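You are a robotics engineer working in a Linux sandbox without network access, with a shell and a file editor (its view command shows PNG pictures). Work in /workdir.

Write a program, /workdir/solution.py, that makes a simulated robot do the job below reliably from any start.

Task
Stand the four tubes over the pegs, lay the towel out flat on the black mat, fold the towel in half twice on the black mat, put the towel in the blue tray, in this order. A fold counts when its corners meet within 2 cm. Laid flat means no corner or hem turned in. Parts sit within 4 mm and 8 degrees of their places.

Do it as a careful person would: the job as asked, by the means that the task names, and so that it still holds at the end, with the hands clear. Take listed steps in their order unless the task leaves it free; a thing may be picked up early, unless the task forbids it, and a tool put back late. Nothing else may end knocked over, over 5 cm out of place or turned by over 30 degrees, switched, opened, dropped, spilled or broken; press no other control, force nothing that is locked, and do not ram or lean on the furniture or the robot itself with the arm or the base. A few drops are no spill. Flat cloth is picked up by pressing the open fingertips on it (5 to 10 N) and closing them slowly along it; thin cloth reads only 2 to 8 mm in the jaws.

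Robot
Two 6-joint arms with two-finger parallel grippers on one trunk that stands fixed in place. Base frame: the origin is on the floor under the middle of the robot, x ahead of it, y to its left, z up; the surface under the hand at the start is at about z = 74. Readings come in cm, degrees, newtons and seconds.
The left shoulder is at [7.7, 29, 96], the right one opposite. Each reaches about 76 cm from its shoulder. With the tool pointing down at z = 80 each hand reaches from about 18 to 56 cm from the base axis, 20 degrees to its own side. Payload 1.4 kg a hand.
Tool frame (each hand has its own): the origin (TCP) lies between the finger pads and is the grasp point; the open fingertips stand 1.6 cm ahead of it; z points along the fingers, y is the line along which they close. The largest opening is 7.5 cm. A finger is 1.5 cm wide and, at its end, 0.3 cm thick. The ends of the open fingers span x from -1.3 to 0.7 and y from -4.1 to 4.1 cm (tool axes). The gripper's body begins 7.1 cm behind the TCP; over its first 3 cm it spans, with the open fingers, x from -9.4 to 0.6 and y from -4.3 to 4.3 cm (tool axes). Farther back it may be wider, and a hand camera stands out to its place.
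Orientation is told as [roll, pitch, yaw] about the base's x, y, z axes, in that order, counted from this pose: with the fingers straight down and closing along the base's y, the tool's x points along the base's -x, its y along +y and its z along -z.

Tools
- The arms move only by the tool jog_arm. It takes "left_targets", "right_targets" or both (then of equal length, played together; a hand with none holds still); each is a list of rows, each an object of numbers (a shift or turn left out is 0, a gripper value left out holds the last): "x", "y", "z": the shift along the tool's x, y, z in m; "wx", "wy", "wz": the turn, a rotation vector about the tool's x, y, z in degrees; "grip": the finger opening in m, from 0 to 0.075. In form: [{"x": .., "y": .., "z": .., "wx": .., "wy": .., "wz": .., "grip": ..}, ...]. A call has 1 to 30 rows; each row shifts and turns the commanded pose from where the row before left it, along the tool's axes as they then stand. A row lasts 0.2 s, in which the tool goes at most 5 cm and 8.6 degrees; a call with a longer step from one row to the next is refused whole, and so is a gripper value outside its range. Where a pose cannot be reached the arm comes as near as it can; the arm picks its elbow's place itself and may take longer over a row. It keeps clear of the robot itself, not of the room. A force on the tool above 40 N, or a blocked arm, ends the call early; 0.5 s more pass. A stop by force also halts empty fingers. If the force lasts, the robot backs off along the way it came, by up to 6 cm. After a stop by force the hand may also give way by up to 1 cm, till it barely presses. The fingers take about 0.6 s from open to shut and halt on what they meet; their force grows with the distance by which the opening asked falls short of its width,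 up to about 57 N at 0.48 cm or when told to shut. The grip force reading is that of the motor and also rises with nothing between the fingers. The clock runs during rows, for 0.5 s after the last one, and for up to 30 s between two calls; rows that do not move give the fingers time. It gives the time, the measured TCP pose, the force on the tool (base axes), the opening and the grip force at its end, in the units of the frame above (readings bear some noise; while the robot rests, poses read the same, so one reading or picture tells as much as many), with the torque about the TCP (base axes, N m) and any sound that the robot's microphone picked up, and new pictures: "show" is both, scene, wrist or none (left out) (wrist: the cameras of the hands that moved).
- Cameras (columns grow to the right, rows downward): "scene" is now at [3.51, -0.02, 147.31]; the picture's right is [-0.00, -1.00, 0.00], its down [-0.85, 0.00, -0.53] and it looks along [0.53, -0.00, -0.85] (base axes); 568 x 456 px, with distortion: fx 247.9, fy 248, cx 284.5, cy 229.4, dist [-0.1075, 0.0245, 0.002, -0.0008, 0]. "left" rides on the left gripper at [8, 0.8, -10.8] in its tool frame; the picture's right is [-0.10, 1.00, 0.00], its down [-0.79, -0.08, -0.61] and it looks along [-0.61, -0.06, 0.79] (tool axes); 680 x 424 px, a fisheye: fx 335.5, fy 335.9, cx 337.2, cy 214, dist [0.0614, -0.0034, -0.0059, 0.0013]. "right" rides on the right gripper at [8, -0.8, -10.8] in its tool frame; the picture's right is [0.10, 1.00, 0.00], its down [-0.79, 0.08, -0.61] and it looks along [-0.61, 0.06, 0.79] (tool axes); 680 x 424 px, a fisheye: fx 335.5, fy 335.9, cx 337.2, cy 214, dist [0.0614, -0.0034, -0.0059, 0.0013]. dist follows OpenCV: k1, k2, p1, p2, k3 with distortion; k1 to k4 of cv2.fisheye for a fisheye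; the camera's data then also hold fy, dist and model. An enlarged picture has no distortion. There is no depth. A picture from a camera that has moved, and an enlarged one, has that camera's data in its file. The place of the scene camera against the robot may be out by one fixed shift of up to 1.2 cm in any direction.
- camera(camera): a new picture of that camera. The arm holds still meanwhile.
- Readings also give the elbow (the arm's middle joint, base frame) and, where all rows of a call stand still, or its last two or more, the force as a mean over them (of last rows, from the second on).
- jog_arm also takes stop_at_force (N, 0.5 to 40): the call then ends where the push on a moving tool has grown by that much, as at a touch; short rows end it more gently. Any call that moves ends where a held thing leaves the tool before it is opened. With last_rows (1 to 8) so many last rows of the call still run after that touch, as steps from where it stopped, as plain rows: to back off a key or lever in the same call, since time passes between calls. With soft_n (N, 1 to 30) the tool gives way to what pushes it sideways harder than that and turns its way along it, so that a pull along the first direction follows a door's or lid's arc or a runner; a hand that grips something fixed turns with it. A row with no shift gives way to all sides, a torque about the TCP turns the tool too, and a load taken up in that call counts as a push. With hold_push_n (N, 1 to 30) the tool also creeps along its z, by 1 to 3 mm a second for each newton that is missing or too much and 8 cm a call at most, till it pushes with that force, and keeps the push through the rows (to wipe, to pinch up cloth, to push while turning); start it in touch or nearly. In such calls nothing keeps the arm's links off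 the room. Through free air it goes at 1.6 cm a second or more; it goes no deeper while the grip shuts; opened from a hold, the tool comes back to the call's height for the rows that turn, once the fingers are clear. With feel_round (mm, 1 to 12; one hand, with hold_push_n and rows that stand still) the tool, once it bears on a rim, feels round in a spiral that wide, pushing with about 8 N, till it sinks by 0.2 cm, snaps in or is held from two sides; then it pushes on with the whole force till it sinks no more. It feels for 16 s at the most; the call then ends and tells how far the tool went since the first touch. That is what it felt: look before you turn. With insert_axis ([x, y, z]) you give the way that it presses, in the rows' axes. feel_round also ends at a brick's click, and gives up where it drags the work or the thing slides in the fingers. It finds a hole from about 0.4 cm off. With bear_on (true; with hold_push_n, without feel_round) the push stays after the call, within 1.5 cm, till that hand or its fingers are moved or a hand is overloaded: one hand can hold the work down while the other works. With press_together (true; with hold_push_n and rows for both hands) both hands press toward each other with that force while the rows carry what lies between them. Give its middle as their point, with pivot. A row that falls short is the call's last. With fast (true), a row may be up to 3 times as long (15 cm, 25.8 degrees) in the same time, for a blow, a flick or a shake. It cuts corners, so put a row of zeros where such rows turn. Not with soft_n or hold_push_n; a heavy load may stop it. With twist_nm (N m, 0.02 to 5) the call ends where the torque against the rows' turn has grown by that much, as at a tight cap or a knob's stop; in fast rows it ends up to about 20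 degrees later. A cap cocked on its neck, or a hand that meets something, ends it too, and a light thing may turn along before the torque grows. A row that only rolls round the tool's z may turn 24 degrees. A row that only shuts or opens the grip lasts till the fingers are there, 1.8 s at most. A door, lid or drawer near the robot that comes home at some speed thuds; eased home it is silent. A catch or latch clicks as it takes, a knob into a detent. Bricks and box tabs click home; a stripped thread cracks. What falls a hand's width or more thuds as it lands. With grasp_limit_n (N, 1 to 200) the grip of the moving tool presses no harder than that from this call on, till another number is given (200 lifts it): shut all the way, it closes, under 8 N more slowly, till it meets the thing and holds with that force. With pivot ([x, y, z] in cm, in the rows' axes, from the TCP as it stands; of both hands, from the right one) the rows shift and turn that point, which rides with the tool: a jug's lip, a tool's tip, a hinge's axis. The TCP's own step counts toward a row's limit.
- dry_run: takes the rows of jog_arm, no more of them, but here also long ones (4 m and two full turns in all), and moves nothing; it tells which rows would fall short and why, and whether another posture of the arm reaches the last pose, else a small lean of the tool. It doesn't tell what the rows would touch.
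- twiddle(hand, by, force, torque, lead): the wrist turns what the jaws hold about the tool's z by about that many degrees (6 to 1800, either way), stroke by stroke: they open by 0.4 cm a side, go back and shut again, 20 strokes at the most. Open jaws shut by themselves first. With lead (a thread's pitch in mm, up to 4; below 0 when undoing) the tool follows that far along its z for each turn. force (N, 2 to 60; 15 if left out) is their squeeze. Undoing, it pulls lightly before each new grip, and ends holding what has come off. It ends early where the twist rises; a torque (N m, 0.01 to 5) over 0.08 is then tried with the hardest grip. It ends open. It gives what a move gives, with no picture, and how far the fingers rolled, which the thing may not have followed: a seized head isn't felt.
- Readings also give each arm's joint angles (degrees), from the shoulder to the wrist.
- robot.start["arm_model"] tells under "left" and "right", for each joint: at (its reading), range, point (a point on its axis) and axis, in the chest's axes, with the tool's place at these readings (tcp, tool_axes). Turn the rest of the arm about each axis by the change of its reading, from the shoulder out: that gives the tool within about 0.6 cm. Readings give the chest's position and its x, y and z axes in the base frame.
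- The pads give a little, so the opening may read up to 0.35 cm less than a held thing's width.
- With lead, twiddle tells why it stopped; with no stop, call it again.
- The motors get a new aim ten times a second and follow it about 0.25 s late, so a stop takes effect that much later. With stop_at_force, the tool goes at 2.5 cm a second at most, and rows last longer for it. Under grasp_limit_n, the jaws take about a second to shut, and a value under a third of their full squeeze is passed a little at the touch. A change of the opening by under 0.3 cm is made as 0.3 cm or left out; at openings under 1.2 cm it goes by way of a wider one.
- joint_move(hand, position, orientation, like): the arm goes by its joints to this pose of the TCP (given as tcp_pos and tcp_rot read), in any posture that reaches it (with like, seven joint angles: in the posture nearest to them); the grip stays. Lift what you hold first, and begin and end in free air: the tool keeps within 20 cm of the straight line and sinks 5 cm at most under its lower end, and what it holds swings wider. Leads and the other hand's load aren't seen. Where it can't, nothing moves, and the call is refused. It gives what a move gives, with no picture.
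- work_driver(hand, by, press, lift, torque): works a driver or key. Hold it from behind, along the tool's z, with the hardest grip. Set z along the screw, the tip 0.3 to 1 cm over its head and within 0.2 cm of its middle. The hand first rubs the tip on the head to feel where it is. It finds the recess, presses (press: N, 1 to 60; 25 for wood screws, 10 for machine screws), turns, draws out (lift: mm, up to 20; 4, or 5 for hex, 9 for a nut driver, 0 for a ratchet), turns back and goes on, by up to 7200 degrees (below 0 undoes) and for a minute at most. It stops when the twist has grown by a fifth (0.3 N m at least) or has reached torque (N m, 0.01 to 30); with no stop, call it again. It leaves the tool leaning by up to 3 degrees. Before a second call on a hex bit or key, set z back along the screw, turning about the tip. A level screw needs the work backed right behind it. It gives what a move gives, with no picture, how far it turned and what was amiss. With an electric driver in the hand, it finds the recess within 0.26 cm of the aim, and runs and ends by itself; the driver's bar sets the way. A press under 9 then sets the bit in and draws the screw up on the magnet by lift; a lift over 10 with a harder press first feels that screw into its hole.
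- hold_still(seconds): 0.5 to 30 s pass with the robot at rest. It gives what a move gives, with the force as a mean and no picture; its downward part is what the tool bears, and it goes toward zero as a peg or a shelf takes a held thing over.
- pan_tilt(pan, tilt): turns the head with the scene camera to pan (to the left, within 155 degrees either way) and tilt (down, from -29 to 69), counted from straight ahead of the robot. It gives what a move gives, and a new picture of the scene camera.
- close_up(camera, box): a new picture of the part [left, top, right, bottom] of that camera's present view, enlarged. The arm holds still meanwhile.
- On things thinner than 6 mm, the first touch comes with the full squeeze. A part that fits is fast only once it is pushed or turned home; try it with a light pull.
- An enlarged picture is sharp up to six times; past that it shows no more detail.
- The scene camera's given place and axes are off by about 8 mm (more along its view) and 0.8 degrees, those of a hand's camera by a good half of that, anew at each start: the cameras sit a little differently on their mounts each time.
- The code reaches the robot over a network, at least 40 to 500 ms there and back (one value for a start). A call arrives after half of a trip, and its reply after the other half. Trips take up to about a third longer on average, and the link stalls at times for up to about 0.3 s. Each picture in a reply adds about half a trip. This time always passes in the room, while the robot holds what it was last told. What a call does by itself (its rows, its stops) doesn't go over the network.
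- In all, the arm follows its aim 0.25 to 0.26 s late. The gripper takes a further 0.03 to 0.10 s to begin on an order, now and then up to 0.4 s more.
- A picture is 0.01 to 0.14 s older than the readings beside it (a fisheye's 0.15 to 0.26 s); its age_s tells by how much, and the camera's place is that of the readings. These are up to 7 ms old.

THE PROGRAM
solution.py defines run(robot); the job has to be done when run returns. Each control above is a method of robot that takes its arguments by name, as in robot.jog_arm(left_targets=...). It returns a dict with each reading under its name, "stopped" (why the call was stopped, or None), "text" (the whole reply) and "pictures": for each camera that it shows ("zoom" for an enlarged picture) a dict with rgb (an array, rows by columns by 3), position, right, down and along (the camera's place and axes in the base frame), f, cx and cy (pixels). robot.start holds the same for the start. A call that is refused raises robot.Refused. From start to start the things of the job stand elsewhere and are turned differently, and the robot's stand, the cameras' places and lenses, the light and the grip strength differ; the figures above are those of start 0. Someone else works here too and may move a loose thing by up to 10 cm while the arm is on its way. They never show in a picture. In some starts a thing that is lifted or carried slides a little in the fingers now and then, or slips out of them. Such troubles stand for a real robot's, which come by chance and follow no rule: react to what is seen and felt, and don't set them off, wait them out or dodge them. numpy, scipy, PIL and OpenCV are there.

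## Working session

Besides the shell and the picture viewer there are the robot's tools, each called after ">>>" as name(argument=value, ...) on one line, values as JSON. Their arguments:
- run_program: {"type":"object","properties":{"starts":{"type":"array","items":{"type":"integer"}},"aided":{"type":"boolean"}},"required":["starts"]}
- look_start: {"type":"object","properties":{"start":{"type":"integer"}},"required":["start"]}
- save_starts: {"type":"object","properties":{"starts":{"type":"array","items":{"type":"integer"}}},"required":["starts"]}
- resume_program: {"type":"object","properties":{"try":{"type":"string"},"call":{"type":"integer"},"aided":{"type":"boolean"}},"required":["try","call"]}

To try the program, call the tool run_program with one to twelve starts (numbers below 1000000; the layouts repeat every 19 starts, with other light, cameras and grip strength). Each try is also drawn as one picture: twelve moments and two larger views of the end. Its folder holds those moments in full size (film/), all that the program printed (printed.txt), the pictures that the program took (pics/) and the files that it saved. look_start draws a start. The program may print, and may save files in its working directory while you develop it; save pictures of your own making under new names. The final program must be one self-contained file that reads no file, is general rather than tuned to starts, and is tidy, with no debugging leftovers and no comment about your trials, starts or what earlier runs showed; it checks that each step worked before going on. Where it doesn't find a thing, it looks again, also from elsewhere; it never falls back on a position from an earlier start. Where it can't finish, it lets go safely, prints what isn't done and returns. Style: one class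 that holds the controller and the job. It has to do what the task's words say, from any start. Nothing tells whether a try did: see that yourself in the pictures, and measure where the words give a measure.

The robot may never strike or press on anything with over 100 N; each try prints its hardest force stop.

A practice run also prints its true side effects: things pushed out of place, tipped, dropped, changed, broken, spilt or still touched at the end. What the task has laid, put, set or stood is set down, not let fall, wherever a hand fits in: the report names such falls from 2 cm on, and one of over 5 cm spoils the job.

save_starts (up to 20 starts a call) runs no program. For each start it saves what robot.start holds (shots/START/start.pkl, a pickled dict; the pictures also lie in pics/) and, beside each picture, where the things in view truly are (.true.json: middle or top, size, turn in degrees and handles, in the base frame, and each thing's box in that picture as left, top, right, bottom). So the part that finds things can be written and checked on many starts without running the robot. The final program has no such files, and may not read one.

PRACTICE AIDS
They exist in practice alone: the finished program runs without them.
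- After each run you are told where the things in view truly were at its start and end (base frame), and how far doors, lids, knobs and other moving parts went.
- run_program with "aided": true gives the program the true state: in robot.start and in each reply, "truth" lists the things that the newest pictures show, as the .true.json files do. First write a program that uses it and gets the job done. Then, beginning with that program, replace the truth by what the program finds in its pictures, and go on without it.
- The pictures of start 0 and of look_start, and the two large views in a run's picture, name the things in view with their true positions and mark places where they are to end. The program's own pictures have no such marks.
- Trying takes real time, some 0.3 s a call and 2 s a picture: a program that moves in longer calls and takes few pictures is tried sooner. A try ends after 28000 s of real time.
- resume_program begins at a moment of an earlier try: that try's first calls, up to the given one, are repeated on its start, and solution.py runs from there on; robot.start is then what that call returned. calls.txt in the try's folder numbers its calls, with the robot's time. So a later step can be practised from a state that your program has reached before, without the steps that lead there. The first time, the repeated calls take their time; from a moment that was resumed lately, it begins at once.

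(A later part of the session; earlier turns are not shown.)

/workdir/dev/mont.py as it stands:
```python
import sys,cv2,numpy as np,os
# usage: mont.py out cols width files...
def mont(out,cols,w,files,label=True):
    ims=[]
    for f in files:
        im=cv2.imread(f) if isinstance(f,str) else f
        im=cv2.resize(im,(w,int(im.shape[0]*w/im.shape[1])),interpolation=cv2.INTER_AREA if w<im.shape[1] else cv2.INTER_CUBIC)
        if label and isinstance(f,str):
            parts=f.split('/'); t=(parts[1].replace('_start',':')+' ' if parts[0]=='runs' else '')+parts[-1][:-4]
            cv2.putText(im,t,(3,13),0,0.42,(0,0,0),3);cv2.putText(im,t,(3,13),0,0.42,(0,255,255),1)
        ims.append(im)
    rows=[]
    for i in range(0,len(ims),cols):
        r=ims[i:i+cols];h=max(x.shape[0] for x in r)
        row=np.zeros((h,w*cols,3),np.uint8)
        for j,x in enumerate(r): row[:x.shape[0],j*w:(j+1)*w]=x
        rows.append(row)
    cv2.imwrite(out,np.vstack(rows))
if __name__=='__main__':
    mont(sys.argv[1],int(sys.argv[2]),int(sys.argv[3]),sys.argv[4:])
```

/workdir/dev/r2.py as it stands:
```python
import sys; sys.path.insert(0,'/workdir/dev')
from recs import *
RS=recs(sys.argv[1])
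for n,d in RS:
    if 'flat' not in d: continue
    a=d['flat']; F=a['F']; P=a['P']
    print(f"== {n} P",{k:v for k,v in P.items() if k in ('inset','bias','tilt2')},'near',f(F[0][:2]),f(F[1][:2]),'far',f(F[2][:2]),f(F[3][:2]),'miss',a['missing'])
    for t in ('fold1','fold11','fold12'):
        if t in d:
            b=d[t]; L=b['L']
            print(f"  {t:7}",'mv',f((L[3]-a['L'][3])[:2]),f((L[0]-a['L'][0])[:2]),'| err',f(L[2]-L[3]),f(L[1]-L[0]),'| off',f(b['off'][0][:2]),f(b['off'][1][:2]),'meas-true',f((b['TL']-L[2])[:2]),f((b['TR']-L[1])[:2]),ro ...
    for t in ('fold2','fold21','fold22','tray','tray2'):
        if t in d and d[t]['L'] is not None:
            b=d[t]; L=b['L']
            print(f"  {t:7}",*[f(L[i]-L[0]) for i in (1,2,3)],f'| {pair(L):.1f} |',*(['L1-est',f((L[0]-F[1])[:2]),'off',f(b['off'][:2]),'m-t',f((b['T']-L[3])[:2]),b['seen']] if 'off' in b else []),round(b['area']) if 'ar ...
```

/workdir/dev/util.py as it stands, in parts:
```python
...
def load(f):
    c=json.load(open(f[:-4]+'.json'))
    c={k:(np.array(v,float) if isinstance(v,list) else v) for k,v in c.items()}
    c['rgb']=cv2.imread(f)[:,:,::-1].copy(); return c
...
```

```bash
cd /workdir; python3 dev/r2.py '132_*' | cut -c1-200; cat dev/st.py; cat dev/t61.py
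```

```text
== 132.0 P {'inset': 1.5, 'bias': 0.4, 'tilt2': 7} near (27.3,19.5) (28.2,-13.9) far (53.2,19.2) (54.0,-13.9) miss [-0.07  0.31  0.5   0.16]
  fold1   mv (-0.1, 0.3) ( 0.2,-0.1) | err (-0.6,-1.4, 0.4) (-0.1,-1.2, 0.2) | off (-0.6,-0.2) (-0.6,-0.3) meas-true (-0.2, 0.4) (-0.1, 0.1) 452
  fold11  mv (-0.1, 0.3) ( 0.2,-0.1) | err (-0.3,-1.4, 0.7) ( 0.4,-1.2, 0.5) | off (-0.3,-0.3) (-0.1,-0.4) meas-true (-0.2, 0.4) (-0.2,-0.0) 450
  fold2   ( 0.0,-1.0, 0.0) ( 0.0,-1.5, 0.6) (-0.6, 0.4, 1.2) | 2.1 | L1-est ( 0.3, 0.2) off (-0.1, 0.4) m-t ( 0.7,-0.4) 1.0 230
== 132.1 P {'inset': 1.5, 'bias': 0.9, 'tilt2': 0} near (28.8,19.6) (27.4,-13.8) far (54.8,17.8) (52.9,-15.7) miss [ 0.09  0.82  0.47 -0.23]
  fold1   mv ( 0.0, 0.0) (-0.2,-0.4) | err (-1.2,-2.0, 0.6) (-0.5,-1.7,-0.3) | off (-0.5,-0.5) (-0.4,-0.1) meas-true (-0.1, 0.5) ( 0.4, 0.2) 447
  fold11  mv ( 0.0, 0.0) (-0.2,-0.4) | err (-1.1,-2.0, 0.6) (-0.5,-1.7,-0.3) | off (-0.3,-0.5) (-0.4,-0.1) meas-true ( 0.0, 0.5) ( 0.3, 0.2) 447
  fold2   (-0.4,-1.5,-0.1) ( 0.1,-1.1, 0.6) ( 0.3,-0.7, 1.0) | 1.6 | L1-est ( 0.1, 0.4) off ( 0.1,-0.3) m-t ( 0.1,-0.1) 1.0 211
  tray    (-0.1,-1.4, 0.8) ( 0.1,-1.0, 0.7) (-0.1, 0.0, 0.8) | 1.6 | 222
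  tray2   (-0.1,-1.4, 0.8) ( 0.1,-1.0, 0.7) (-0.1, 0.0, 0.8) | 1.6 | 
== 133.0 P {'inset': 1.5, 'bias': 0.9, 'tilt2': 7} near (33.2,16.9) (33.1,-16.1) far (58.3,16.4) (58.5,-16.6) miss [0.14 0.26 0.2  0.39]
  fold1   mv ( 0.1, 0.5) ( 0.0, 0.0) | err (-0.5,-1.3, 0.8) ( 0.1,-1.3, 0.2) | off (-0.2,-0.4) (-0.2, 0.1) meas-true (-0.1,-0.1) ( 0.0, 0.5) 448
  fold2   (-0.3,-0.9, 0.2) ( 0.1,-0.4, 0.3) (-0.1, 0.3, 0.8) | 1.4 | L1-est (-0.2, 0.1) off (-0.2, 0.4) m-t ( 0.3,-0.0) 1.0 215
  tray    (-0.7,-0.6, 0.3) (-0.1,-0.2, 0.4) (-0.3, 0.2, 0.8) | 1.0 | 214
  tray2   (-0.7,-0.6, 0.3) (-0.1,-0.2, 0.4) (-0.3, 0.2, 0.8) | 1.0 | 
== 133.1 P {'inset': 2.5, 'bias': 0.4, 'tilt2': 0} near (33.2,16.8) (32.8,-16.4) far (58.6,15.6) (58.2,-17.4) miss [ 0.17  0.37  0.51 -0.31]
== 134.0 P {'inset': 2.5, 'bias': 0.4, 'tilt2': 7} near (31.2,11.1) (30.2,-21.7) far (56.9, 9.6) (55.9,-23.4) miss [ 0.29  0.92  0.18 -0.23]
  fold1   mv ( 0.1, 0.5) ( 0.2, 0.0) | err (-1.0,-1.2,-0.4) (-0.8,-1.7, 0.9) | off (-0.4,-0.3) (-0.0,-0.4) meas-true ( 0.1, 0.0) ( 0.4,-0.2) 446
  fold2   (-0.8,-2.4, 0.3) (-0.7,-2.7, 1.3) (-0.8,-1.6, 1.4) | 3.1 | L1-est ( 0.8, 1.1) off ( 0.0,-0.3) m-t ( 0.2, 0.1) 1.0 224
  tray    (-0.2,-1.9, 0.3) (-0.2,-2.0, 1.5) (-2.4, 1.4, 1.6) | 4.2 | 232
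  tray2   (-0.2,-1.9, 0.3) (-0.2,-2.0, 1.5) (-2.4, 1.4, 1.6) | 4.2 | 
== 135.0 P {'inset': 2.5, 'bias': 0.9, 'tilt2': 7} near (32.6,16.5) (32.8,-16.2) far (58.0,16.4) (58.2,-16.3) miss [-0.13  0.25  0.05 -0.32]
  fold1   mv ( 0.0, 0.1) ( 0.0,-0.1) | err (-0.5,-1.0, 1.0) ( 0.7,-1.7, 0.3) | off (-0.1, 0.1) ( 0.2, 0.0) meas-true (-0.1, 0.0) (-0.1, 0.8) 446
  fold2   ( 0.3,-1.4,-0.1) (-0.1,-0.4, 0.3) ( 0.9, 1.0, 0.5) | 2.5 | L1-est (-0.1,-0.0) off (-0.4, 0.9) m-t (-0.9,-0.2) 1.55 216
  fold21  ( 0.3,-1.5,-0.1) (-0.1,-0.5, 0.4) ( 1.3, 0.4, 0.8) | 2.3 | L1-est (-0.1,-0.0) off (-0.7, 0.5) m-t (-1.7, 0.1) 1.0 216
  fold22  ( 0.3,-1.5,-0.1) ( 0.2,-0.8, 0.5) ( 1.5, 0.1, 1.7) | 2.7 | L1-est (-0.1,-0.0) off (-0.2, 0.1) m-t (-1.4,-0.1) 0.45 213
== 135.1 P {'inset': 1.5, 'bias': 0.4, 'tilt2': 7} near (33.4,16.4) (32.1,-16.6) far (58.9,14.6) (57.6,-18.7) miss [0.28 0.69 0.15 0.18]
== 136.0 P {'inset': 1.5, 'bias': 0.4, 'tilt2': 0} near (28.3,16.4) (31.4,-16.6) far (53.9,18.2) (56.5,-14.9) miss [0.42 0.7  0.08 0.48]
  fold1   mv ( 0.6, 0.7) (-0.5, 0.4) | err (-0.6,-0.8,-0.2) ( 0.2,-0.3, 0.1) | off (-0.1, 0.0) (-0.3, 0.1) meas-true ( 0.1, 0.3) (-0.0, 0.0) 436
  fold2   ( 0.2,-0.4, 0.0) ( 5.6, 4.0, 0.1) ( 1.7,-0.3, 0.9) | 6.9 | L1-est (-0.1, 0.3) off (-0.5,-0.3) m-t (-1.9, 0.0) 1.0 209
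  fold21  ( 0.5,-0.1,-0.1) ( 6.2, 4.3, 0.0) ( 2.0, 0.2, 0.6) | 7.5 | L1-est (-0.1, 0.3) off ( 0.2, 0.4) m-t (-1.6, 0.1) 1.0 209
  tray    ( 0.2,-0.4, 0.0) ( 6.6, 3.5,-0.2) ( 1.7,-0.2, 0.8) | 7.5 | 219
  tray2   ( 0.2,-0.4, 0.0) ( 6.6, 3.5,-0.2) ( 1.7,-0.2, 0.8) | 7.5 | 
== 136.1 P {'inset': 1.5, 'bias': 0.9, 'tilt2': 7} near (28.9,17.0) (30.8,-16.2) far (54.5,17.4) (55.8,-15.7) miss [0.23 0.47 0.19 0.31]
  fold1   mv (-0.4, 0.1) (-0.3, 0.1) | err (-0.3,-1.3,-0.2) ( 0.7,-1.0, 0.1) | off ( 0.0, 0.2) ( 0.1, 0.2) meas-true ( 0.1, 0.3) (-0.2, 0.2) 438
  fold2   ( 0.6,-0.9, 0.1) ( 1.8,-0.5, 0.5) ( 1.0,-0.8, 0.2) | 1.9 | L1-est (-0.2, 0.2) off ( 0.0, 0.1) m-t (-0.7, 0.7) 1.0 204
  tray    ( 0.5,-1.0, 0.1) ( 1.7,-0.6, 0.7) ( 0.8,-1.0, 0.2) | 1.9 | 212
  tray2   ( 0.5,-1.0, 0.1) ( 1.7,-0.6, 0.7) ( 0.8,-1.0, 0.2) | 1.9 | 
== 138.0 P {'inset': 2.5, 'bias': 0.4, 'tilt2': 0} near (27.7,16.9) (27.5,-16.8) far (52.6,16.3) (52.5,-17.4) miss [ 0.18  0.41  0.37 -0.45]
  fold1   mv (-1.2,-0.1) ( 0.5,-0.8) | err ( 0.3,-1.1, 0.1) ( 0.5,-0.9, 0.1) | off (-0.2,-0.7) (-0.5, 0.1) meas-true (-0.7, 0.2) ( 0.0, 0.1) 451
  fold11  mv (-1.2,-0.1) ( 0.7,-0.7) | err ( 0.3,-1.1, 0.1) ( 0.8,-1.3,-0.5) | off (-0.3,-0.6) (-0.1, 0.1) meas-true (-0.8, 0.3) (-0.1, 0.4) 456
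  fold2   ( 1.1,-1.2, 0.1) ( 0.1,-0.1, 0.2) ( 1.8, 0.9, 0.6) | 2.3 | L1-est ( 0.3, 0.2) off (-0.6, 1.2) m-t (-1.4,-0.1) 1.0 231
  fold21  ( 1.4,-1.6, 0.1) ( 0.4,-0.7, 0.1) ( 1.5,-0.3, 0.6) | 2.1 | L1-est ( 0.3, 0.2) off ( 0.2,-0.0) m-t (-0.3,-0.1) 0.45 232
== 139.0 P {'inset': 2.5, 'bias': 0.9, 'tilt2': 0} near (32.0,16.9) (32.9,-16.4) far (57.8,16.9) (58.5,-16.3) miss [ 0.67  0.58  0.04 -0.08]
  fold1   mv (-0.3, 0.2) ( 0.3,-0.1) | err (-1.2,-1.5, 0.4) ( 0.6,-1.6, 0.3) | off (-0.3,-0.2) ( 0.2, 0.1) meas-true ( 0.2, 0.4) (-0.5, 0.6) 439
  fold2   ( 0.0,-1.4, 0.6) (-0.9,-0.3, 0.9) (-1.0, 0.8, 0.4) | 2.4 | L1-est ( 0.4, 0.0) off (-0.8, 0.9) m-t ( 0.2,-0.1) 1.0 220
  fold21  ( 0.0,-1.4, 0.6) (-0.9,-0.3, 0.9) (-0.1,-0.1, 1.1) | 1.5 | L1-est ( 0.4, 0.0) off ( 0.0,-0.0) m-t ( 0.1,-0.1) 1.0 221
  tray    ( 0.0,-1.5, 0.5) (-0.9,-0.3, 0.8) (-0.6, 0.7, 0.7) | 2.3 | 221
  tray2   ( 0.0,-1.5, 0.5) (-0.9,-0.3, 0.8) (-0.6, 0.7, 0.7) | 2.3 | 
== 140.0 P {'inset': 1.5, 'bias': 0.4, 'tilt2': 7} near (30.5,19.6) (30.8,-13.1) far (55.4,19.4) (56.3,-13.4) miss [0.51 0.21 0.2  0.12]
  fold1   mv (-0.4, 0.2) ( 0.8,-0.3) | err (-0.6,-1.0, 1.0) ( 0.1,-0.9,-0.2) | off (-0.2,-0.1) (-0.4,-0.2) meas-true (-0.1,-0.1) (-0.0, 0.2) 436
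  fold2   ( 0.2,-1.0,-0.2) ( 1.4, 0.7, 0.0) (-1.2, 1.1, 0.8) | 2.7 | L1-est ( 0.6,-0.1) off (-1.1, 1.2) m-t ( 0.5, 0.1) 1.0 226
  fold21  ( 0.2,-1.2,-0.4) ( 1.4, 0.5,-0.3) (-0.3,-0.4, 0.4) | 2.1 | L1-est ( 0.7,-0.0) off (-0.4, 0.2) m-t ( 0.2, 0.4) 1.0 224
  tray    ( 0.5,-0.7, 0.8) ( 1.5, 0.5,-0.8) ( 0.4, 0.6, 1.1) | 2.2 | 238
  tray2   ( 0.5,-0.7, 0.8) ( 1.5, 0.5,-0.8) ( 0.4, 0.6, 1.1) | 2.2 | 
== 140.1 P {'inset': 1.5, 'bias': 0.9, 'tilt2': 0} near (32.7,18.9) (31.7,-14.1) far (58.4,17.6) (57.4,-15.7) miss [0.36 0.58 0.49 0.3 ]
  fold1   mv ( 0.0, 0.1) (-0.1, 0.0) | err (-1.0,-1.3, 1.1) ( 0.3,-1.7, 0.1) | off (-0.2,-0.2) ( 0.2,-0.3) meas-true (-0.3,-0.1) ( 0.1, 0.2) 445
  fold2   ( 0.1,-1.6,-0.2) (-0.4,-0.3, 0.2) ( 1.3, 1.8, 1.4) | 3.9 | L1-est ( 0.2, 0.4) off ( 0.7, 0.7) m-t (-0.6,-1.6) 1.0 235
  fold21  ( 0.1,-1.7,-0.3) (-0.9,-0.8, 0.0) ( 0.6, 1.2, 1.6) | 3.5 | L1-est ( 0.2, 0.3) off ( 0.1, 0.1) m-t (-0.5,-1.5) 1.0 236
== 141.0 P {'inset': 1.5, 'bias': 0.9, 'tilt2': 7} near (29.8,16.9) (28.0,-16.4) far (55.6,14.9) (53.6,-18.2) miss [-0.07  0.47  0.44 -0.11]
  fold1   mv ( 0.1, 0.0) ( 0.3,-0.1) | err (-0.6,-1.5, 0.2) ( 0.2,-1.5,-0.6) | off ( 0.2,-0.7) ( 0.4, 0.0) meas-true (-0.0,-0.0) ( 0.3, 0.4) 460
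  fold2   ( 0.2,-1.9,-0.4) ( 0.0, 0.6, 0.8) ( 0.7, 1.9, 0.8) | 4.0 | L1-est ( 0.4, 0.2) off ( 0.4,-2.9) m-t (-0.2,-5.2) 0.27 227
== 141.1 P {'inset': 2.5, 'bias': 0.4, 'tilt2': 0} near (27.2,17.5) (29.6,-15.9) far (53.0,18.5) (55.4,-14.8) miss [ 0.22  0.26 -0.25 -0.19]
  fold1   mv ( 0.0, 0.0) ( 0.6,-0.1) | err (-0.8,-0.8, 0.0) (-1.1,-0.7,-0.2) | off (-0.2,-0.2) (-1.3,-0.1) meas-true (-0.0, 0.4) ( 0.1, 0.4) 436
  fold11  mv ( 0.0, 0.0) ( 0.6,-0.1) | err (-0.8,-1.2, 0.1) ( 0.9,-1.0,-0.3) | off (-0.2,-0.6) ( 0.3,-0.3) meas-true (-0.0, 0.4) (-0.3, 0.4) 445
  fold2   ( 0.2,-1.1,-0.2) (-1.2, 1.2, 1.4) (-0.9, 1.5, 1.3) | 3.2 | L1-est ( 0.8,-0.0) off (-1.0, 1.5) m-t (-0.0,-0.0) 1.0 225
  fold21  ( 0.8,-2.2,-0.3) (-0.5,-0.2, 1.2) ( 0.4,-0.6, 0.9) | 2.8 | L1-est ( 0.9, 0.1) off ( 0.3,-0.5) m-t (-0.2, 0.0) 1.0 224
  fold22  ( 0.8,-2.2,-0.3) (-0.6, 0.0, 1.1) ( 0.1,-0.1, 0.8) | 3.0 | L1-est ( 0.9, 0.1) off (-0.1, 0.1) m-t (-0.2, 0.1) 1.0 226
  tray    ( 0.8,-1.2, 2.0) (-0.8, 0.0, 1.5) (-0.7, 0.7, 1.2) | 2.5 | 214
  tray2   ( 0.8,-1.2, 2.0) (-0.8, 0.0, 1.5) (-0.7, 0.7, 1.2) | 2.5 | 
== 142.0 P {'inset': 2.5, 'bias': 0.4, 'tilt2': 7} near (32.5,18.4) (30.5,-14.2) far (58.1,16.1) (55.8,-16.7) miss [-0.17  0.59 -0.04 -0.23]
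  fold1   mv ( 0.1, 0.1) ( 0.0,-0.1) | err (-1.0,-1.2, 0.3) (-0.5,-2.0,-0.2) | off (-0.2,-0.5) (-0.3,-0.8) meas-true ( 0.1, 0.0) ( 0.6, 0.2) 435
  fold2   (-0.5,-1.8, 0.0) ( 0.3,-1.2, 1.0) (-0.4, 0.5, 1.0) | 2.5 | L1-est (-0.1, 0.3) off (-0.4, 0.7) m-t ( 0.4,-0.4) 1.0 216
  fold21  (-0.1,-2.4,-0.3) ( 0.8,-2.1, 0.7) ( 0.3,-0.6, 1.0) | 2.4 | L1-est (-0.0, 0.4) off ( 0.3,-0.1) m-t ( 0.3,-0.2) 1.0 219
  tray    (-0.2,-1.8,-0.1) ( 0.8,-1.7, 1.0) (-0.3, 0.3, 1.3) | 2.5 | 217
  tray2   (-0.2,-1.8,-0.1) ( 0.8,-1.7, 1.0) (-0.3, 0.3, 1.3) | 2.5 | 
== 143.0 P {'inset': 2.5, 'bias': 0.9, 'tilt2': 7} near (30.8,18.6) (31.3,-14.7) far (56.3,18.4) (56.8,-14.8) miss [ 0.48  0.27  0.66 -0.2 ]
  fold1   mv (-0.1, 0.2) (-0.1,-0.1) | err (-0.3,-2.0, 1.7) (-0.7,-0.5, 0.1) | off (-0.5,-0.4) (-0.5, 0.3) meas-true (-0.7, 0.7) ( 0.7,-0.2) 441
  fold11  mv (-0.1, 0.2) ( 0.0, 0.0) | err ( 0.2,-1.9, 1.7) (-0.1,-0.8,-0.3) | off (-0.1,-0.3) ( 0.0, 0.2) meas-true (-0.8, 0.7) ( 0.5,-0.1) 446
  fold2   (-0.3,-1.2,-0.1) ( 0.1,-1.4, 0.0) (-1.4, 1.4, 1.3) | 3.4 | L1-est (-0.1, 0.1) off (-1.3, 1.0) m-t ( 0.4,-0.6) 1.0 224
  fold21  ( 0.3,-1.9,-0.4) ( 1.4,-2.6,-0.4) ( 1.1,-0.5, 1.5) | 3.0 | L1-est (-0.1, 0.2) off ( 0.6,-0.5) m-t (-0.2,-0.3) 1.0 226
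  fold22  ( 0.3,-1.8,-0.4) ( 1.2,-2.2,-0.4) ( 0.0, 0.4, 1.4) | 3.4 | L1-est (-0.1, 0.2) off (-0.1, 0.2) m-t ( 0.1,-0.4) 1.0 221
  tray    (-0.1,-1.7,-0.3) ( 0.9,-1.7,-0.1) (-0.4, 0.8, 1.3) | 3.1 | 222
  tray2   (-0.1,-1.7,-0.3) ( 0.9,-1.7,-0.1) (-0.4, 0.8, 1.3) | 3.1 | 
== 143.1 P {'inset': 1.5, 'bias': 0.4, 'tilt2': 7} near (31.4,18.4) (32.0,-14.7) far (57.2,18.1) (57.8,-15.1) miss [ 0.6   0.39  0.53 -0.45]
  fold1   mv ( 0.0, 0.2) ( 0.0,-0.1) | err ( 0.3,-1.0, 0.8) ( 1.0,-0.8,-0.5) | off ( 0.6,-0.6) ( 0.9,-0.1) meas-true (-0.5, 0.2) ( 0.2, 0.4) 459
  fold11  mv ( 0.0, 0.2) (-0.1,-0.1) | err (-0.1,-1.1, 1.1) ( 0.2,-0.9,-0.1) | off ( 0.2,-0.5) ( 0.1,-0.2) meas-true (-0.5, 0.3) ( 0.3, 0.3) 451
  fold2   ( 0.4,-1.3,-0.2) (-0.6, 0.5,-0.3) (-0.5, 0.9, 0.4) | 2.5 | L1-est ( 0.2,-0.2) off (-0.6, 0.7) m-t ( 0.1,-0.2) 1.0 226
  fold21  ( 1.5,-2.5,-0.1) ( 0.4,-0.7, 0.0) ( 0.4,-0.4, 0.8) | 2.9 | L1-est ( 0.2,-0.2) off ( 0.2,-0.5) m-t (-0.1, 0.0) 1.0 229
  tray    ( 1.5,-1.7, 1.8) ( 0.5,-0.7, 0.0) (-0.1, 0.4, 0.7) | 2.9 | 222
  tray2   ( 1.5,-1.7, 1.8) ( 0.5,-0.7, 0.0) (-0.1, 0.4, 0.7) | 2.9 | 
import sys,glob,json,cv2,os
sys.path.insert(0,'/workdir/dev'); os.chdir('/workdir')
from mont import mont
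ims=[]
for r in sorted(glob.glob('runs/'+sys.argv[1])):
    print(r); print(''.join(l.split('] ',1)[1] for l in open(r+'/log.txt') if any(k in l for k in (' ST ',' P ','CRASH','Error'))))
    for tag,f in json.load(open(r+'/stages.json')):
        if len(sys.argv)>4 and tag not in sys.argv[4].split(','): continue
        im=cv2.imread(f'{r}/{f}.png'); im=cv2.resize(im,(560,int(560*im.shape[0]/im.shape[1]))); cv2.putText(im,r[5:8]+' '+tag,(5,25),0,0.9,(0,255,255),2); ims.append(cv2.copyMakeBorder(im,0,max(0,450-im.shape[0]),0,0,0)[:450])
if len(sys.argv)>2: mont('pics/m.png',int(sys.argv[2]),int(sys.argv[3]),ims)
exec(open('/workdir/dev/off.py').read())
r='runs/'+sys.argv[1]; ims=[]
for tag,f in json.load(open(r+'/stages.json')):
    if 'scene' not in f or tag not in sys.argv[2].split(','): continue
    v=view(r+'/'+f); j=job(); CELL=0.025; mid=j.at_height(v,np.array(v['rgb'].shape[1::-1])/2,75)[:2].round()
    rgb,grid=j.plan_view(v,mid,(10,12),MAT_Z+0.6); im=np.clip(rgb[::-1,::-1,::-1]*(215/np.percentile(rgb,97)),0,255).astype(np.uint8).copy(); H,W=im.shape[:2]
    P=lambda p: ip((W-1-(p[1]-grid[0,0,1])/CELL,H-1-(p[0]-grid[0,0,0])/CELL))
    for x in np.arange(-10,11)+mid[0]:
        for y in np.arange(-12,13)+mid[1]:
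            cv2.circle(im,P((x,y)),2 if y%5 else 3,(0,200,0),-1)
            if y%5==0 and x==mid[0]-9: cv2.putText(im,str(int(y)),P((x,y)),0,0.7,(0,255,255),2)
    ims.append(im)
mont('pics/m.png',2,960,ims)
```

```bash
cd /workdir; ls runs | tail -12; python3 dev/st.py '139_*' 3 560; python3 - <<'E'
import pickle,glob
f=sorted(glob.glob('/workdir/runs/139_*/v/*.pkl'))[-1]
d=pickle.load(open(f,'rb')); print(d['truth'])
E
```

```text
132_start140
132_start141
132_start142
132_start143
133_start141
134_start141
135_start141
136_start141
137_start141
138_start141
139_start141
140_start141
runs/139_start141
P {'a': 6.4, 'deep': 5.2, 'extra': 5.0}
P w 0.43
ST release  L1 ( 0.2, 0.3, 0.6) (-0.1,-1.1,-0.1) ( 1.3,-0.1, 1.3) ( 1.1, 1.0, 1.7) 3-4 ( 0.2,-1.1,-0.4) tip-4 (-10.6,44.3,18.0) w 3.03 pair 3.0
ST mid      L1 ( 0.2, 0.3, 0.6) (-0.1,-1.1,-0.1) ( 1.3, 0.1, 0.8) ( 1.0, 1.1, 1.0) 3-4 ( 0.3,-1.0,-0.2) tip-4 (-10.3,44.0,18.7) w 7.42 pair 2.7
ST corner   L1 ( 0.2, 0.3, 0.7) (-0.1,-1.2,-0.1) ( 1.1, 0.1, 0.6) ( 0.6, 1.3, 0.8) 3-4 ( 0.5,-1.2,-0.2) tip-4 (-10.1,43.8,18.8) w 5.98 pair 2.7

[{'name': 'peg drainer', 'centre': [56.8, -33.1, 76.5], 'size': [11.5, 11.5, 5.0], 'yaw': -3.0, 'tilt': 0, 'foot_top_z': [74.0, 79.0]}, {'name': 'rinsed tube', 'centre': [21.6, -37.2, 77.3], 'size': [2.7, 2.7, 6.5], 'yaw': 68.0, 'tilt': 0, 'foot_top_z': [74.0, 80.5]}, {'name': 'rinsed tube', 'centre': [35.2, -32.7, 77.3], 'size': [2.7, 2.7, 6.5], 'yaw': -135.0, 'tilt': 0, 'foot_top_z': [74.0, 80.5]}, {'name': 'rinsed tube', 'centre': [22.6, -29.1, 77.3], 'size': [2.7, 2.7, 6.5], 'yaw': -106.0, 'tilt': 0, 'foot_top_z': [74.0, 80.5]}, {'name': 'rinsed tube', 'centre': [28.1, -28.7, 77.3], 'size': [2.7, 2.7, 6.5], 'yaw': -147.0, 'tilt': 0, 'foot_top_z': [74.0, 80.5]}, {'name': 'towel', 'centre': [34.3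, -8.4, 74.9], 'corners': [[27.6, -17.4, 74.9], [40.3, -17.0, 75.0], [40.5, -0.5, 75.2], [27.6, 0.2, 74.4]], 'top_z': 77.0, 'own_corners': [[27.6, -17.4, 74.9], [28.8, -16.1, 75.6], [28.3, -14.9, 75.8], [27.7, -16.2, 75.0]], 'lies_open': 0.27}, {'name': 'black mat', 'top': [38.0, -1.5, 74.3], 'size': [41.6, 35.6], 'yaw': -90.0}, {'name': 'tray', 'top': [28.6, 34.4, 74.4], 'size': [21.4, 17.4], 'yaw': -86.0}, {'name': 'blue tray', 'centre': [28.6, 34.4, 75.1], 'size': [22.0, 18.0, 2.2], 'yaw': -86.0, 'tilt': 0, 'foot_top_z': [74.0, 76.2]}]
```

View /workdir/pics/m.png

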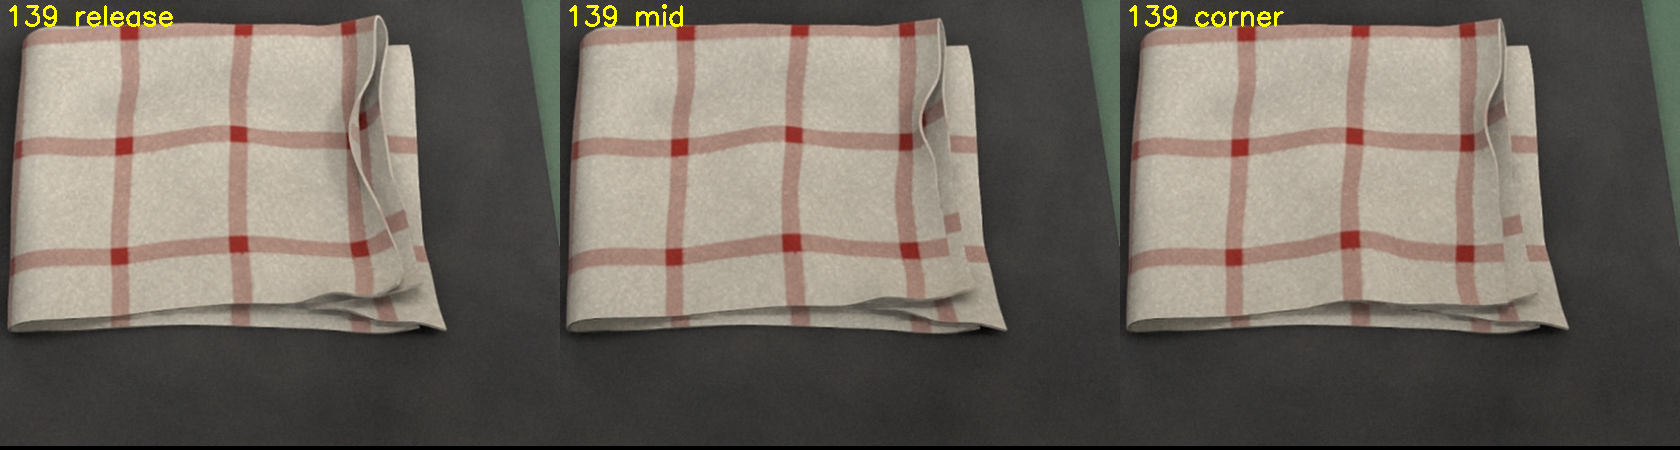

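```bash
cd /workdir; cat dev/e46.py; cat dev/e47.py; for r in 133 134 135 136; do python3 dev/st.py "${r}_start141" 2>/dev/null; done; cat dev/t62.py
```

```text
SRC=132
def main(j):
    begin(j); self=j; left,right=j.towel['corners'][:2]; P=dict(a=6.4,deep=3.5,extra=3.5,tilt2=0); j.log('P',P)
    along = self.unit(right - left); stage(j,'before',left+[5,0,0])
    holds = {"left": self.hold("left", left + P["a"] * np.cross(UP, along), along, P['deep'], 0.8, 3, offs=[0])}
    self.gather(holds); stage(j,'gather',wrist=True)
    start = np.r_[self.tip("left")[:2], MAT_Z]
    self.lift(holds, 0.8); stage(j,'lift')
    end = right + (start - left) - ((start - left) @ along + P["extra"]) * along - 0.15 * AHEAD
    for k in range(3):
        self.fold_over(holds, {"left": (start, end)}, PEEL[2*k:2*k+2], P["tilt2"]); stage(j,f'peel{k}',wrist=k==2)
    self.release("left"); stage(j,'release',wrist=True)
    self.smooth({"left": (end - 4.3 * along + 0.4 * UP, along)}, 7.4, 5, 7); stage(j,'smooth',wrist=True)
    self.pat({"left": (end + P["extra"] * along, along)})
    self.pat({"left": (right + 1.0 * np.cross(UP, along), along)})
    self.park("left"); stage(j,'end',right+[5,6,0])
SRC=132; HAND2='right'
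def main(j):
    begin(j); self=j; h=HAND2; left,right=j.towel['corners'][:2]; P=dict(a=6.4,deep=3.5,extra=2.9,tilt2=55,way=((0.07, 0.08, 0.15), (0.17, 0.14, 0.6), (0.33, 0.17, 1), (0.8, 0.13, 1), (0.95, 0.07, 1), (1, 0.05, 1))); j.log('P',P)
    j.obstacles=[]
    along = self.unit(right - left); away=(self.parked('left')[0]+[0,4,10],self.parked('left')[1]); self.sweep({'left':away})
    holds = {h: self.hold(h, left + P["a"] * np.cross(UP, along), along, P['deep'], 0.8, 3, offs=[0], other=away)}; j.log('P',holds[h]['room'],holds[h]['frame'].round(2).tolist())
    self.gather(holds); stage(j,'gather')
    start = np.r_[self.tip(h)[:2], MAT_Z]
    self.lift(holds, 0.8)
    end = right + (start - left) - ((start - left) @ along + P["extra"]) * along - 0.15 * AHEAD
    for k in range(3):
        self.fold_over(holds, {h: (start, end)}, P['way'][2*k:2*k+2], P["tilt2"]); stage(j,f'peel{k}',wrist=k==2); j.log('P z',j.pose(h)[1][:,2])
    self.settle(h); self.grip({h:1.5}); stage(j,'open')
    p,F=self.aim(h); t=self.tip(h)
    self.lead_tips({h:[(t+4.5*along+0.3*UP,F),(t+7*along+4*UP,F)]},step=1.5); stage(j,'release',right+[5,6,0],wrist=True)
    self.park(h); stage(j,'end',right+[5,6,0])
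runs/133_start141
P {'a': 6.4, 'deep': 3.5, 'extra': 3.5, 'tilt2': 0}
ST before   L1 ( 0.2, 0.4, 0.7) (-0.0,-1.3,-0.4) ( 0.9,32.0,-0.4) ( 1.5,33.0,-0.6) 3-4 (-0.6,-1.0, 0.2) tip-4 (-10.4,12.3,20.2) w 1.0 pair 34.3
ST gather   L1 ( 0.2, 0.4, 0.7) (-0.0,-1.2,-0.3) ( 2.1,31.5, 2.7) ( 2.2,32.4,-0.6) 3-4 (-0.1,-0.9, 3.3) tip-4 ( 5.5,-2.4,-0.0) w 0.27 pair 33.7
ST lift     L1 ( 0.2, 0.4, 0.6) (-0.1,-1.1,-0.1) ( 2.1,31.1, 3.7) ( 2.3,32.5, 0.0) 3-4 (-0.2,-1.4, 3.7) tip-4 ( 5.5,-2.5, 0.4) w 0.27 pair 33.7
ST peel0    L1 ( 0.1, 0.3, 0.6) (-0.0,-1.0,-0.1) ( 3.1,28.8, 4.8) ( 3.2,29.2, 3.3) 3-4 (-0.1,-0.4, 1.5) tip-4 ( 4.3,-3.7,-0.6) w 0.27 pair 30.5
ST peel1    L1 ( 0.1, 0.3, 0.5) (-0.0,-1.0,-0.1) ( 2.0,11.5, 5.7) ( 2.1,12.0, 3.5) 3-4 (-0.1,-0.5, 2.2) tip-4 ( 4.3,-3.6,-0.2) w 0.27 pair 13.9
ST peel2    L1 ( 0.2, 0.3, 0.7) (-0.0,-1.3,-0.3) ( 1.1, 4.1, 4.0) ( 1.2, 5.3, 0.1) 3-4 (-0.1,-1.2, 3.9) tip-4 ( 5.1,-2.3, 0.7) w 0.27 pair 7.0
ST release  L1 ( 0.2, 0.3, 0.6) (-0.0,-1.4,-0.2) ( 0.5,-1.0, 0.9) ( 0.8, 0.3, 1.7) 3-4 (-0.3,-1.3,-0.8) tip-4 ( 5.4, 2.8, 3.9) w 2.97 pair 2.7
ST smooth   L1 ( 0.2, 0.3, 0.6) (-0.1,-1.4,-0.2) ( 0.7,-0.8, 0.9) ( 0.7, 0.4, 1.3) 3-4 (-0.0,-1.2,-0.4) tip-4 ( 5.0, 4.2, 3.6) w 7.44 pair 2.5
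ST end      L1 ( 0.2, 0.3, 0.6) (-0.0,-1.4,-0.1) ( 0.6,-0.8, 0.6) (-0.1, 0.9, 0.8) 3-4 ( 0.7,-1.7,-0.2) tip-4 (-8.5,44.3,18.9) w 0.94 pair 2.5

runs/134_start141
P {'a': 6.4, 'deep': 3.5, 'extra': 2.9, 'tilt2': 55, 'way': ((0.07, 0.08, 0.15), (0.17, 0.14, 0.6), (0.33, 0.17, 1), (0.8, 0.13, 1), (0.95, 0.07, 1), (1, 0.05, 1))}
P 1.7782808631140672 [[0.98, -0.04, 0.17], [-0.03, -1.0, -0.06], [0.17, 0.05, -0.98]]
CRASH Traceback (most recent call last):

runs/135_start141
P {'a': 6.4, 'deep': 3.5, 'extra': 2.9, 'tilt2': 55, 'way': ((0.07, 0.08, 0.15), (0.17, 0.14, 0.6), (0.33, 0.17, 1), (0.8, 0.13, 1), (0.95, 0.07, 1), (1, 0.05, 1))}
P 1.7782808631140672 [[0.98, -0.04, 0.17], [-0.03, -1.0, -0.06], [0.17, 0.05, -0.98]]
ST gather   L1 ( 0.2, 0.4, 0.7) (-0.0,-1.1,-0.3) ( 1.3,31.6, 1.5) ( 2.1,32.0, 0.1) 3-4 (-0.8,-0.4, 1.4) tip-4 ( 5.6,-2.1, 0.1) w 0.32 pair 33.2
ST peel0    L1 ( 0.2, 0.4, 0.6) (-0.0,-1.1,-0.2) ( 0.9,26.4, 5.4) ( 1.9,27.8, 3.9) 3-4 (-1.0,-1.4, 1.5) tip-4 ( 5.5,-2.6,-1.0) w 0.32 pair 29.2
P z [ 0.16  0.3  -0.94]
ST peel1    L1 ( 0.2, 0.3, 0.6) (-0.1,-1.1,-0.2) (-0.6, 8.1, 5.9) ( 0.5,10.1, 5.3) 3-4 (-1.1,-2.0, 0.6) tip-4 ( 5.7,-2.3,-2.5) w 0.32 pair 12.5
P z [ 0.21  0.77 -0.61]
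ST peel2    L1 ( 0.2, 0.3, 0.7) (-0.0,-1.4,-0.5) (-0.4, 3.1, 4.6) ( 1.1, 5.2, 3.8) 3-4 (-1.5,-2.1, 0.8) tip-4 ( 4.8,-3.0,-3.3) w 0.32 pair 8.0
P z [ 0.2   0.77 -0.61]
ST open     L1 ( 0.2, 0.3, 0.7) (-0.0,-1.4,-0.5) (-0.2, 2.9, 4.4) ( 1.0, 4.6, 3.9) 3-4 (-1.2,-1.7, 0.5) tip-4 ( 5.1,-2.3,-3.3) w 1.51 pair 7.5
ST release  L1 ( 0.2, 0.3, 0.6) (-0.0,-1.4,-0.4) (-1.5, 0.7, 0.8) (-0.6, 1.5, 2.0) 3-4 (-0.9,-0.8,-1.2) tip-4 ( 6.3,-6.1, 2.8) w 1.51 pair 3.8
ST end      L1 ( 0.2, 0.3, 0.6) (-0.0,-1.4,-0.4) (-1.5, 0.7, 0.8) (-0.6, 1.5, 2.0) 3-4 (-0.9,-0.8,-1.2) tip-4 (-9.5,-20.3,17.9) w 1.51 pair 3.8

runs/136_start141
P {'a': 6.6, 'open': 7.0, 'force': 10}
P 7.368011455117642 [[-1.0, 0.04, 0.0], [0.04, 1.0, 0.0], [0.0, 0.0, -1.0]]
ST pinch    L1 ( 0.8, 0.7, 1.0) (-0.1, 1.1,-0.4) ( 0.2,28.9,-0.9) ( 1.1,32.7,-0.9) 3-4 (-0.9,-3.8, 0.0) tip-4 ( 5.5,-17.5,-0.0) w 0.3 pair 32.7
ST lift7    L1 ( 1.0, 0.8, 1.1) (-1.0, 3.3,-0.9) (-0.0,26.7,-1.0) ( 1.2,32.3,-1.0) 3-4 (-1.2,-5.6, 0.0) tip-4 ( 5.1,-16.8, 6.8) w 0.21 pair 32.3
ST lift19   L1 (13.2,12.0, 0.9) (-10.3, 1.8, 3.3) (-9.1, 5.1, 3.7) (-2.9, 9.0,-0.8) 3-4 (-6.2,-3.9, 4.5) tip-4 (-3.2,-4.7,19.3) w 0.21 pair 11.1
ST down     L1 (13.3, 6.5, 0.1) (-11.2, 5.5, 0.0) (-9.8,10.2, 0.3) (-2.0, 8.0, 0.0) 3-4 (-7.8, 2.2, 0.3) tip-4 (-3.4, 7.7, 1.6) w 0.21 pair 14.1
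ST end      L1 (13.2, 6.5, 0.1) (-11.2, 5.5, 0.0) (-9.7,10.2, 0.3) (-1.9, 8.0, 0.0) 3-4 (-7.8, 2.2, 0.3) tip-4 (-20.6,31.4,20.5) w 3.01 pair 14.1

import sys; sys.path.insert(0,'/workdir/dev')
from recs import *
rows=[]
for pat in sys.argv[1:]:
  for n,d in recs(pat):
    if 'fold2' not in d or 'fold1' not in d: continue
    k=[t for t in d if t.startswith('fold1')][-1]; A=d[k]['L']; B=d['fold2']['L']; P=d['flat']['P']
    if A is None or B is None: continue
    eL,eR=A[2]-A[3],A[1]-A[0]
    F=d['flat']['F']; 
    print(f"{pat[:3]} {n:6}",'eL',f(eL),'eR',f(eR),'| 2-1',f(B[1]-B[0]),'3-4',f(B[2]-B[3]),'4-1',f(B[3]-B[0]),f"S {(B[1]+B[2]-B[0]-B[3])[1]:.1f}",{k:P.get(k) for k in ('a','extra','tilt2','deep2')})
    rows.append([eL[1],eR[1],(B[2]-B[3])[1],(B[1]+B[2]-B[0]-B[3])[1],eL[0],(B[2]-B[3])[0],int(pat[:3])])
R=np.array(rows); R=R[np.abs(R[:,5])<3]
import cv2
im=np.full((800,800,3),255,np.uint8)
for g in range(-6,4): cv2.line(im,(0,int(400-(g+1.5)*90)),(800,int(400-(g+1.5)*90)),(200,200,200) if g else (0,0,0)); cv2.line(im,(int(400+(g+.5)*150),0),(int(400+(g+.5)*150),800),(200,200,200) if g else (0,0,0))
for r in R: cv2.circle(im,(int(400+(r[0]+.5)*150),int(400-(r[2]+1.5)*90)),6,{132:(0,0,255),130:(255,0,0)}.get(int(r[6]),(0,160,0)),-1)
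cv2.imwrite('/workdir/pics/m.png',im)
```

```bash
cd /workdir; cat dev/story.py; python3 dev/story.py '132_*' | cut -c1-700
```

```text
import sys,glob,re
for r in sorted(glob.glob('/workdir/runs/'+sys.argv[1])):
    out=[]
    for l in open(r+'/log.txt'):
        if m:=re.search(r'shot \S+ (\w+) \[\[.*\]\] ([\d.]+)',l):
            if m[1]!='hung': out.append(f"| {m[1]}={m[2]}")
        elif m:=re.search(r'STYLE \((.*?)\) (.*)',l): out.append('S'+m[1].replace(', ','/')+('e' if 'True' in m[2] else ''))
        elif m:=re.search(r'PINCH.* w ([\d.]+)',l): out.append(m[1])
        elif m:=re.search(r'MARK hung ([\d.]+)',l): out.append(f"w{float(m[1]):.0f}")
        elif m:=re.search(r'BLOCKED (.*)',l): out.append('SLIP' if 'left the tool' in m[1] else 'BLOCK:'+m[1][:60])
        elif 'CRASH' in l: out.append('CRASH')
    print(r[-11:],' '.join(out))
32_start132 | see=0.31 | see=0.23 0.26 0.29 w17 | see=0.42 0.24 0.19 w31 | see=0.98 0.19 0.22 w32 | see=0.98 0.26 0.19 w31 | see=0.99 0.26 0.67 w31 BLOCK:stopped in row 1 (left hand): the arm was blocked (forearm o | see=0.98 0.29 0.24 w30 | see=0.98 0.26 0.24 | fold1=0.91 | fold1=0.61 | fold1=0.54 | fold1=0.53 0.36 | fold2=0.28 SLIP | see=0.28 0.24 0.19 w18 | see=0.45 0.26 0.29 w33 | see=0.54 0.22 0.29 w32 | see=0.99 0.17 0.19 w31 | see=0.99 | see=1.0 0.14 0.29 | fold1=0.95 | fold1=0.62 | fold1=0.52 | fold1=0.52 0.29 | fold2=0.26 0.19 | tray=0.26
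32_start133 | see=0.31 | see=0.34 0.17 0.24 w24 | see=0.46 0.35 0.21 w31 | see=0.84 0.8 0.24 w31 | see=0.93 0.21 0.21 w31 | see=0.99 | see=0.99 0.24 0.21 | fold1=0.93 | fold1=0.61 | fold1=0.53 0.32 | fold2=0.26 0.42 | tray=0.26 | see=0.26 | see=0.25 0.21 0.17 w28 | see=0.58 0.35 0.17 w21 | see=0.32 0.17 0.17 w23 | see=0.8 0.21 0.1 w31 | see=0.99 0.24 0.21 w31 | see=1.0 0.24 0.17 w31 | see=1.0 0.17 0.21 w31 | see=0.99 0.24 0.21 w31 | see=1.0 0.24 0.24 w31 | see=0.99 | see=1.0 0.0 0.24
32_start134 | see=0.31 | see=0.24 0.18 0.0 | see=0.25 0.53 0.31 w24 | see=0.5 0.24 0.29 w21 | see=0.98 0.18 0.26 w24 | see=1.0 0.22 0.22 w31 | see=0.98 0.2 0.15 w31 | see=0.98 | see=0.98 0.18 0.22 w32 | see=0.99 0.24 0.2 w32 | see=0.98 | see=0.99 0.15 0.18 w31 | see=0.99 0.24 0.24 w32 | see=0.98 | see=0.98 0.15 0.18 w32 | see=0.91 0.22 0.22 w31 | see=0.98 | see=0.99 0.18 0.26 | fold1=0.95 | fold1=0.59 | fold1=0.53 0.4 | fold2=0.27 0.2 | tray=0.29
32_start135 | see=0.3 | see=0.29 0.11 0.2 w27 | see=0.48 0.15 0.24 w35 | see=0.52 0.2 0.18 w29 | see=0.9 0.24 0.2 w31 BLOCK:stopped in row 4 (right hand): the force on the tool passed  | see=0.99 | see=0.99 0.26 0.22 | fold1=0.95 | fold1=0.63 | fold1=0.53 0.33 | fold2=0.27 | fold2=0.26 | fold2=0.26 | see=0.26 BLOCK:a pose was out of reach | see=0.26 0.4 0.44 w15 | see=0.32 0.18 0.22 w29 | see=0.27 0.24 0.2 w42 | see=0.55 0.29 0.2 w27 BLOCK:a pose was out of reach | see=0.54 0.24 0.31 w36 | see=0.41 0.26 0.22 w29 | see=0.82 0.18 0.2 w29 | see=1.0 0.2 0.24 w31 | see=0.99 0.24 0.24 w31 | see=0.99 0.15 0.2 w31 | see=0.98 0.24 0.22 w31 | see=0.88 0.15 0.26 w32 | see=0.99 0.2 0.24 w32 | see=0.99 0
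32_start136 | see=0.31 | see=0.25 0.25 0.19 w32 | see=0.53 0.27 0.19 w31 | see=0.57 0.19 0.23 SLIP | see=0.23 0.25 0.29 w31 | see=0.56 0.25 0.25 w37 | see=0.61 0.19 0.29 w31 | see=0.68 0.21 0.21 w31 | see=0.99 | see=0.99 0.15 0.19 | fold1=0.94 | fold1=0.58 | fold1=0.51 0.88 | fold2=0.26 | fold2=0.25 0.21 | tray=0.26 | see=0.26 | see=0.28 0.32 0.23 w35 | see=0.44 0.27 0.27 w36 | see=0.5 0.19 0.21 w33 | see=0.96 0.21 0.21 w30 | see=0.98 | see=0.99 0.19 0.25 w32 | see=1.0 0.21 0.23 w31 BLOCK:stopped in row 3 (left hand): the force on the tool passed i | see=0.96 0.21 0.19 w30 | see=0.96 0.27 0.23 w31 | see=0.98 | see=0.99 0.17 0.25 | fold1=0.91 | fold1=0.6 | fold1=0.51 0.36 | fold2=0.25 0.23 | 
32_start137 | see=0.31 SLIP | see=0.24 | see=0.25 BLOCK:stopped in row 3 (left hand): the force on the tool passed i | see=0.25 0.35 0.0 | see=0.27 0.23 0.0 | see=0.25 0.35 0.0 | see=0.26 0.3 | see=0.35 0.17 0.0 | see=0.36 0.21 0.0 | see=0.37 0.21 0.29 w46 SLIP | see=0.51 0.23 0.35 w22 | see=0.33 0.36 | see=0.29 0.23 0.0 | see=0.31 0.3 0.0 | see=0.33 0.33 0.42 w17 | see=0.34 0.36 0.0 | see=0.32 0.22 0.16 w26 | see=0.53 0.18 0.14 w33 | see=0.69 0.2 0.16 w30 | see=0.98 0.17 0.17 w31 | see=0.98 0.17 0.2 w30 | see=0.99 0.17 0.12 SLIP | see=0.24 0.35 0.22 w17 | see=0.49 0.2 0.35 w33 | see=0.42 0.2 0.22 w25 | see=0.98 0.25 0.21 w23 | see=0.98 0.18 0.2 w30 | see=0.93 0.2 0.26 w31 | see=0.96 0.16 0.
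32_start138 | see=0.31 | see=0.38 0.59 0.26 w27 | see=0.46 0.18 0.18 w23 | see=1.0 0.18 0.18 w32 | see=1.0 0.7 0.18 w32 | see=1.0 0.18 0.15 w32 | see=0.98 0.26 0.18 w32 | see=1.0 0.22 0.22 w32 | see=0.97 0.22 0.18 w32 | see=1.0 0.26 0.18 w32 | see=0.97 | see=0.97 0.22 0.18 w32 | see=1.0 0.22 0.22 w31 | see=1.0 0.26 0.22 | fold1=0.93 | fold1=0.62 | fold1=0.53 | fold1=0.53 0.33 | fold2=0.28 | fold2=0.28
32_start139 | see=0.31 | see=0.25 0.68 0.24 w25 | see=0.48 0.27 0.27 w31 | see=0.98 0.24 0.24 w31 | see=1.0 0.19 0.16 w31 | see=0.99 0.19 0.19 w31 | see=0.98 | see=0.99 0.27 0.19 w31 | see=1.0 0.24 0.27 w31 | see=1.0 | see=1.0 0.24 0.19 w31 | see=0.99 0.24 0.19 w31 | see=0.87 0.27 0.27 w31 | see=1.0 0.19 0.22 w31 | see=1.0 | see=1.0 0.27 0.27 | fold1=0.96 | fold1=0.63 | fold1=0.52 0.32 | fold2=0.28 | fold2=0.28 0.19 | tray=0.28
32_start140 | see=0.3 | see=0.22 0.23 0.33 w22 | see=0.4 0.23 0.25 w21 | see=0.38 0.65 0.28 w31 | see=0.52 0.2 0.25 w32 | see=1.0 0.23 0.2 w31 | see=0.99 | see=0.99 0.2 0.2 | fold1=0.94 | fold1=0.6 | fold1=0.51 0.8 | fold2=0.27 | fold2=0.27 0.07 | tray=0.27 | see=0.27 | see=0.33 0.25 0.03 | see=0.33 0.25 0.17 w33 | see=0.54 0.15 0.17 w29 | see=0.98 0.2 0.2 w31 | see=0.99 0.15 0.23 w31 | see=1.0 | see=1.0 0.25 0.25 | fold1=0.95 | fold1=0.6 | fold1=0.53 0.25 | fold2=0.29 | fold2=0.29 SLIP
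32_start141 | see=0.3 | see=0.34 0.16 0.16 w27 | see=0.53 0.15 0.15 w20 | see=0.98 0.26 0.2 w31 | see=0.97 0.16 0.26 w31 | see=0.99 | see=1.0 0.2 0.29 | fold1=0.96 | fold1=0.62 | fold1=0.52 0.38 | fold2=0.28 | see=0.28 0.69 0.23 w36 | see=0.56 0.18 0.2 w30 BLOCK:stopped in row 5 (right hand): the arm was blocked; the comm | see=0.75 0.24 0.2 w26 | see=0.91 0.16 0.23 w29 | see=0.98 0.24 0.18 w31 | see=0.99 | see=0.99 0.2 0.27 | fold1=0.93 | fold1=0.61 | fold1=0.52 | fold1=0.52 0.32 | fold2=0.27 | fold2=0.27 | fold2=0.27 0.18 | tray=0.27
32_start142 | see=0.3 | see=0.4 0.33 0.21 w28 | see=0.37 0.23 0.16 w27 | see=0.39 0.3 0.0 | see=0.38 0.29 0.29 w26 | see=0.57 0.2 0.18 w30 | see=0.83 0.26 0.2 w28 | see=0.91 0.18 0.16 w29 | see=0.91 0.2 0.21 w29 | see=0.91 0.16 0.16 w31 | see=0.98 | see=0.98 0.23 0.23 | fold1=0.94 | fold1=0.61 | fold1=0.51 0.34 | fold2=0.26 | fold2=0.26 0.18 | tray=0.27
32_start143 | see=0.3 | see=0.37 0.0 0.2 | see=0.38 0.0 0.23 | see=0.38 0.5 0.41 w21 | see=0.48 0.16 0.25 w19 | see=0.9 0.16 0.22 w31 | see=1.0 | see=0.99 0.16 0.22 w31 | see=0.98 0.2 0.18 w31 | see=1.0 | see=1.0 0.23 0.22 | fold1=0.94 | fold1=0.6 | fold1=0.51 | fold1=0.52 0.29 | fold2=0.28 | fold2=0.27 | fold2=0.27 0.23 | tray=0.27 | see=0.27 | see=0.41 0.18 0.23 w41 | see=0.56 0.2 0.2 w31 | see=0.7 0.18 0.22 w33 | see=0.89 0.23 0.16 w31 | see=0.97 0.22 0.2 w32 | see=1.0 0.23 0.23 w31 | see=0.99 | see=0.99 0.23 0.2 | fold1=0.96 | fold1=0.62 | fold1=0.53 | fold1=0.52 0.83 | fold2=0.28 | fold2=0.28 0.23 | tray=0.27
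```

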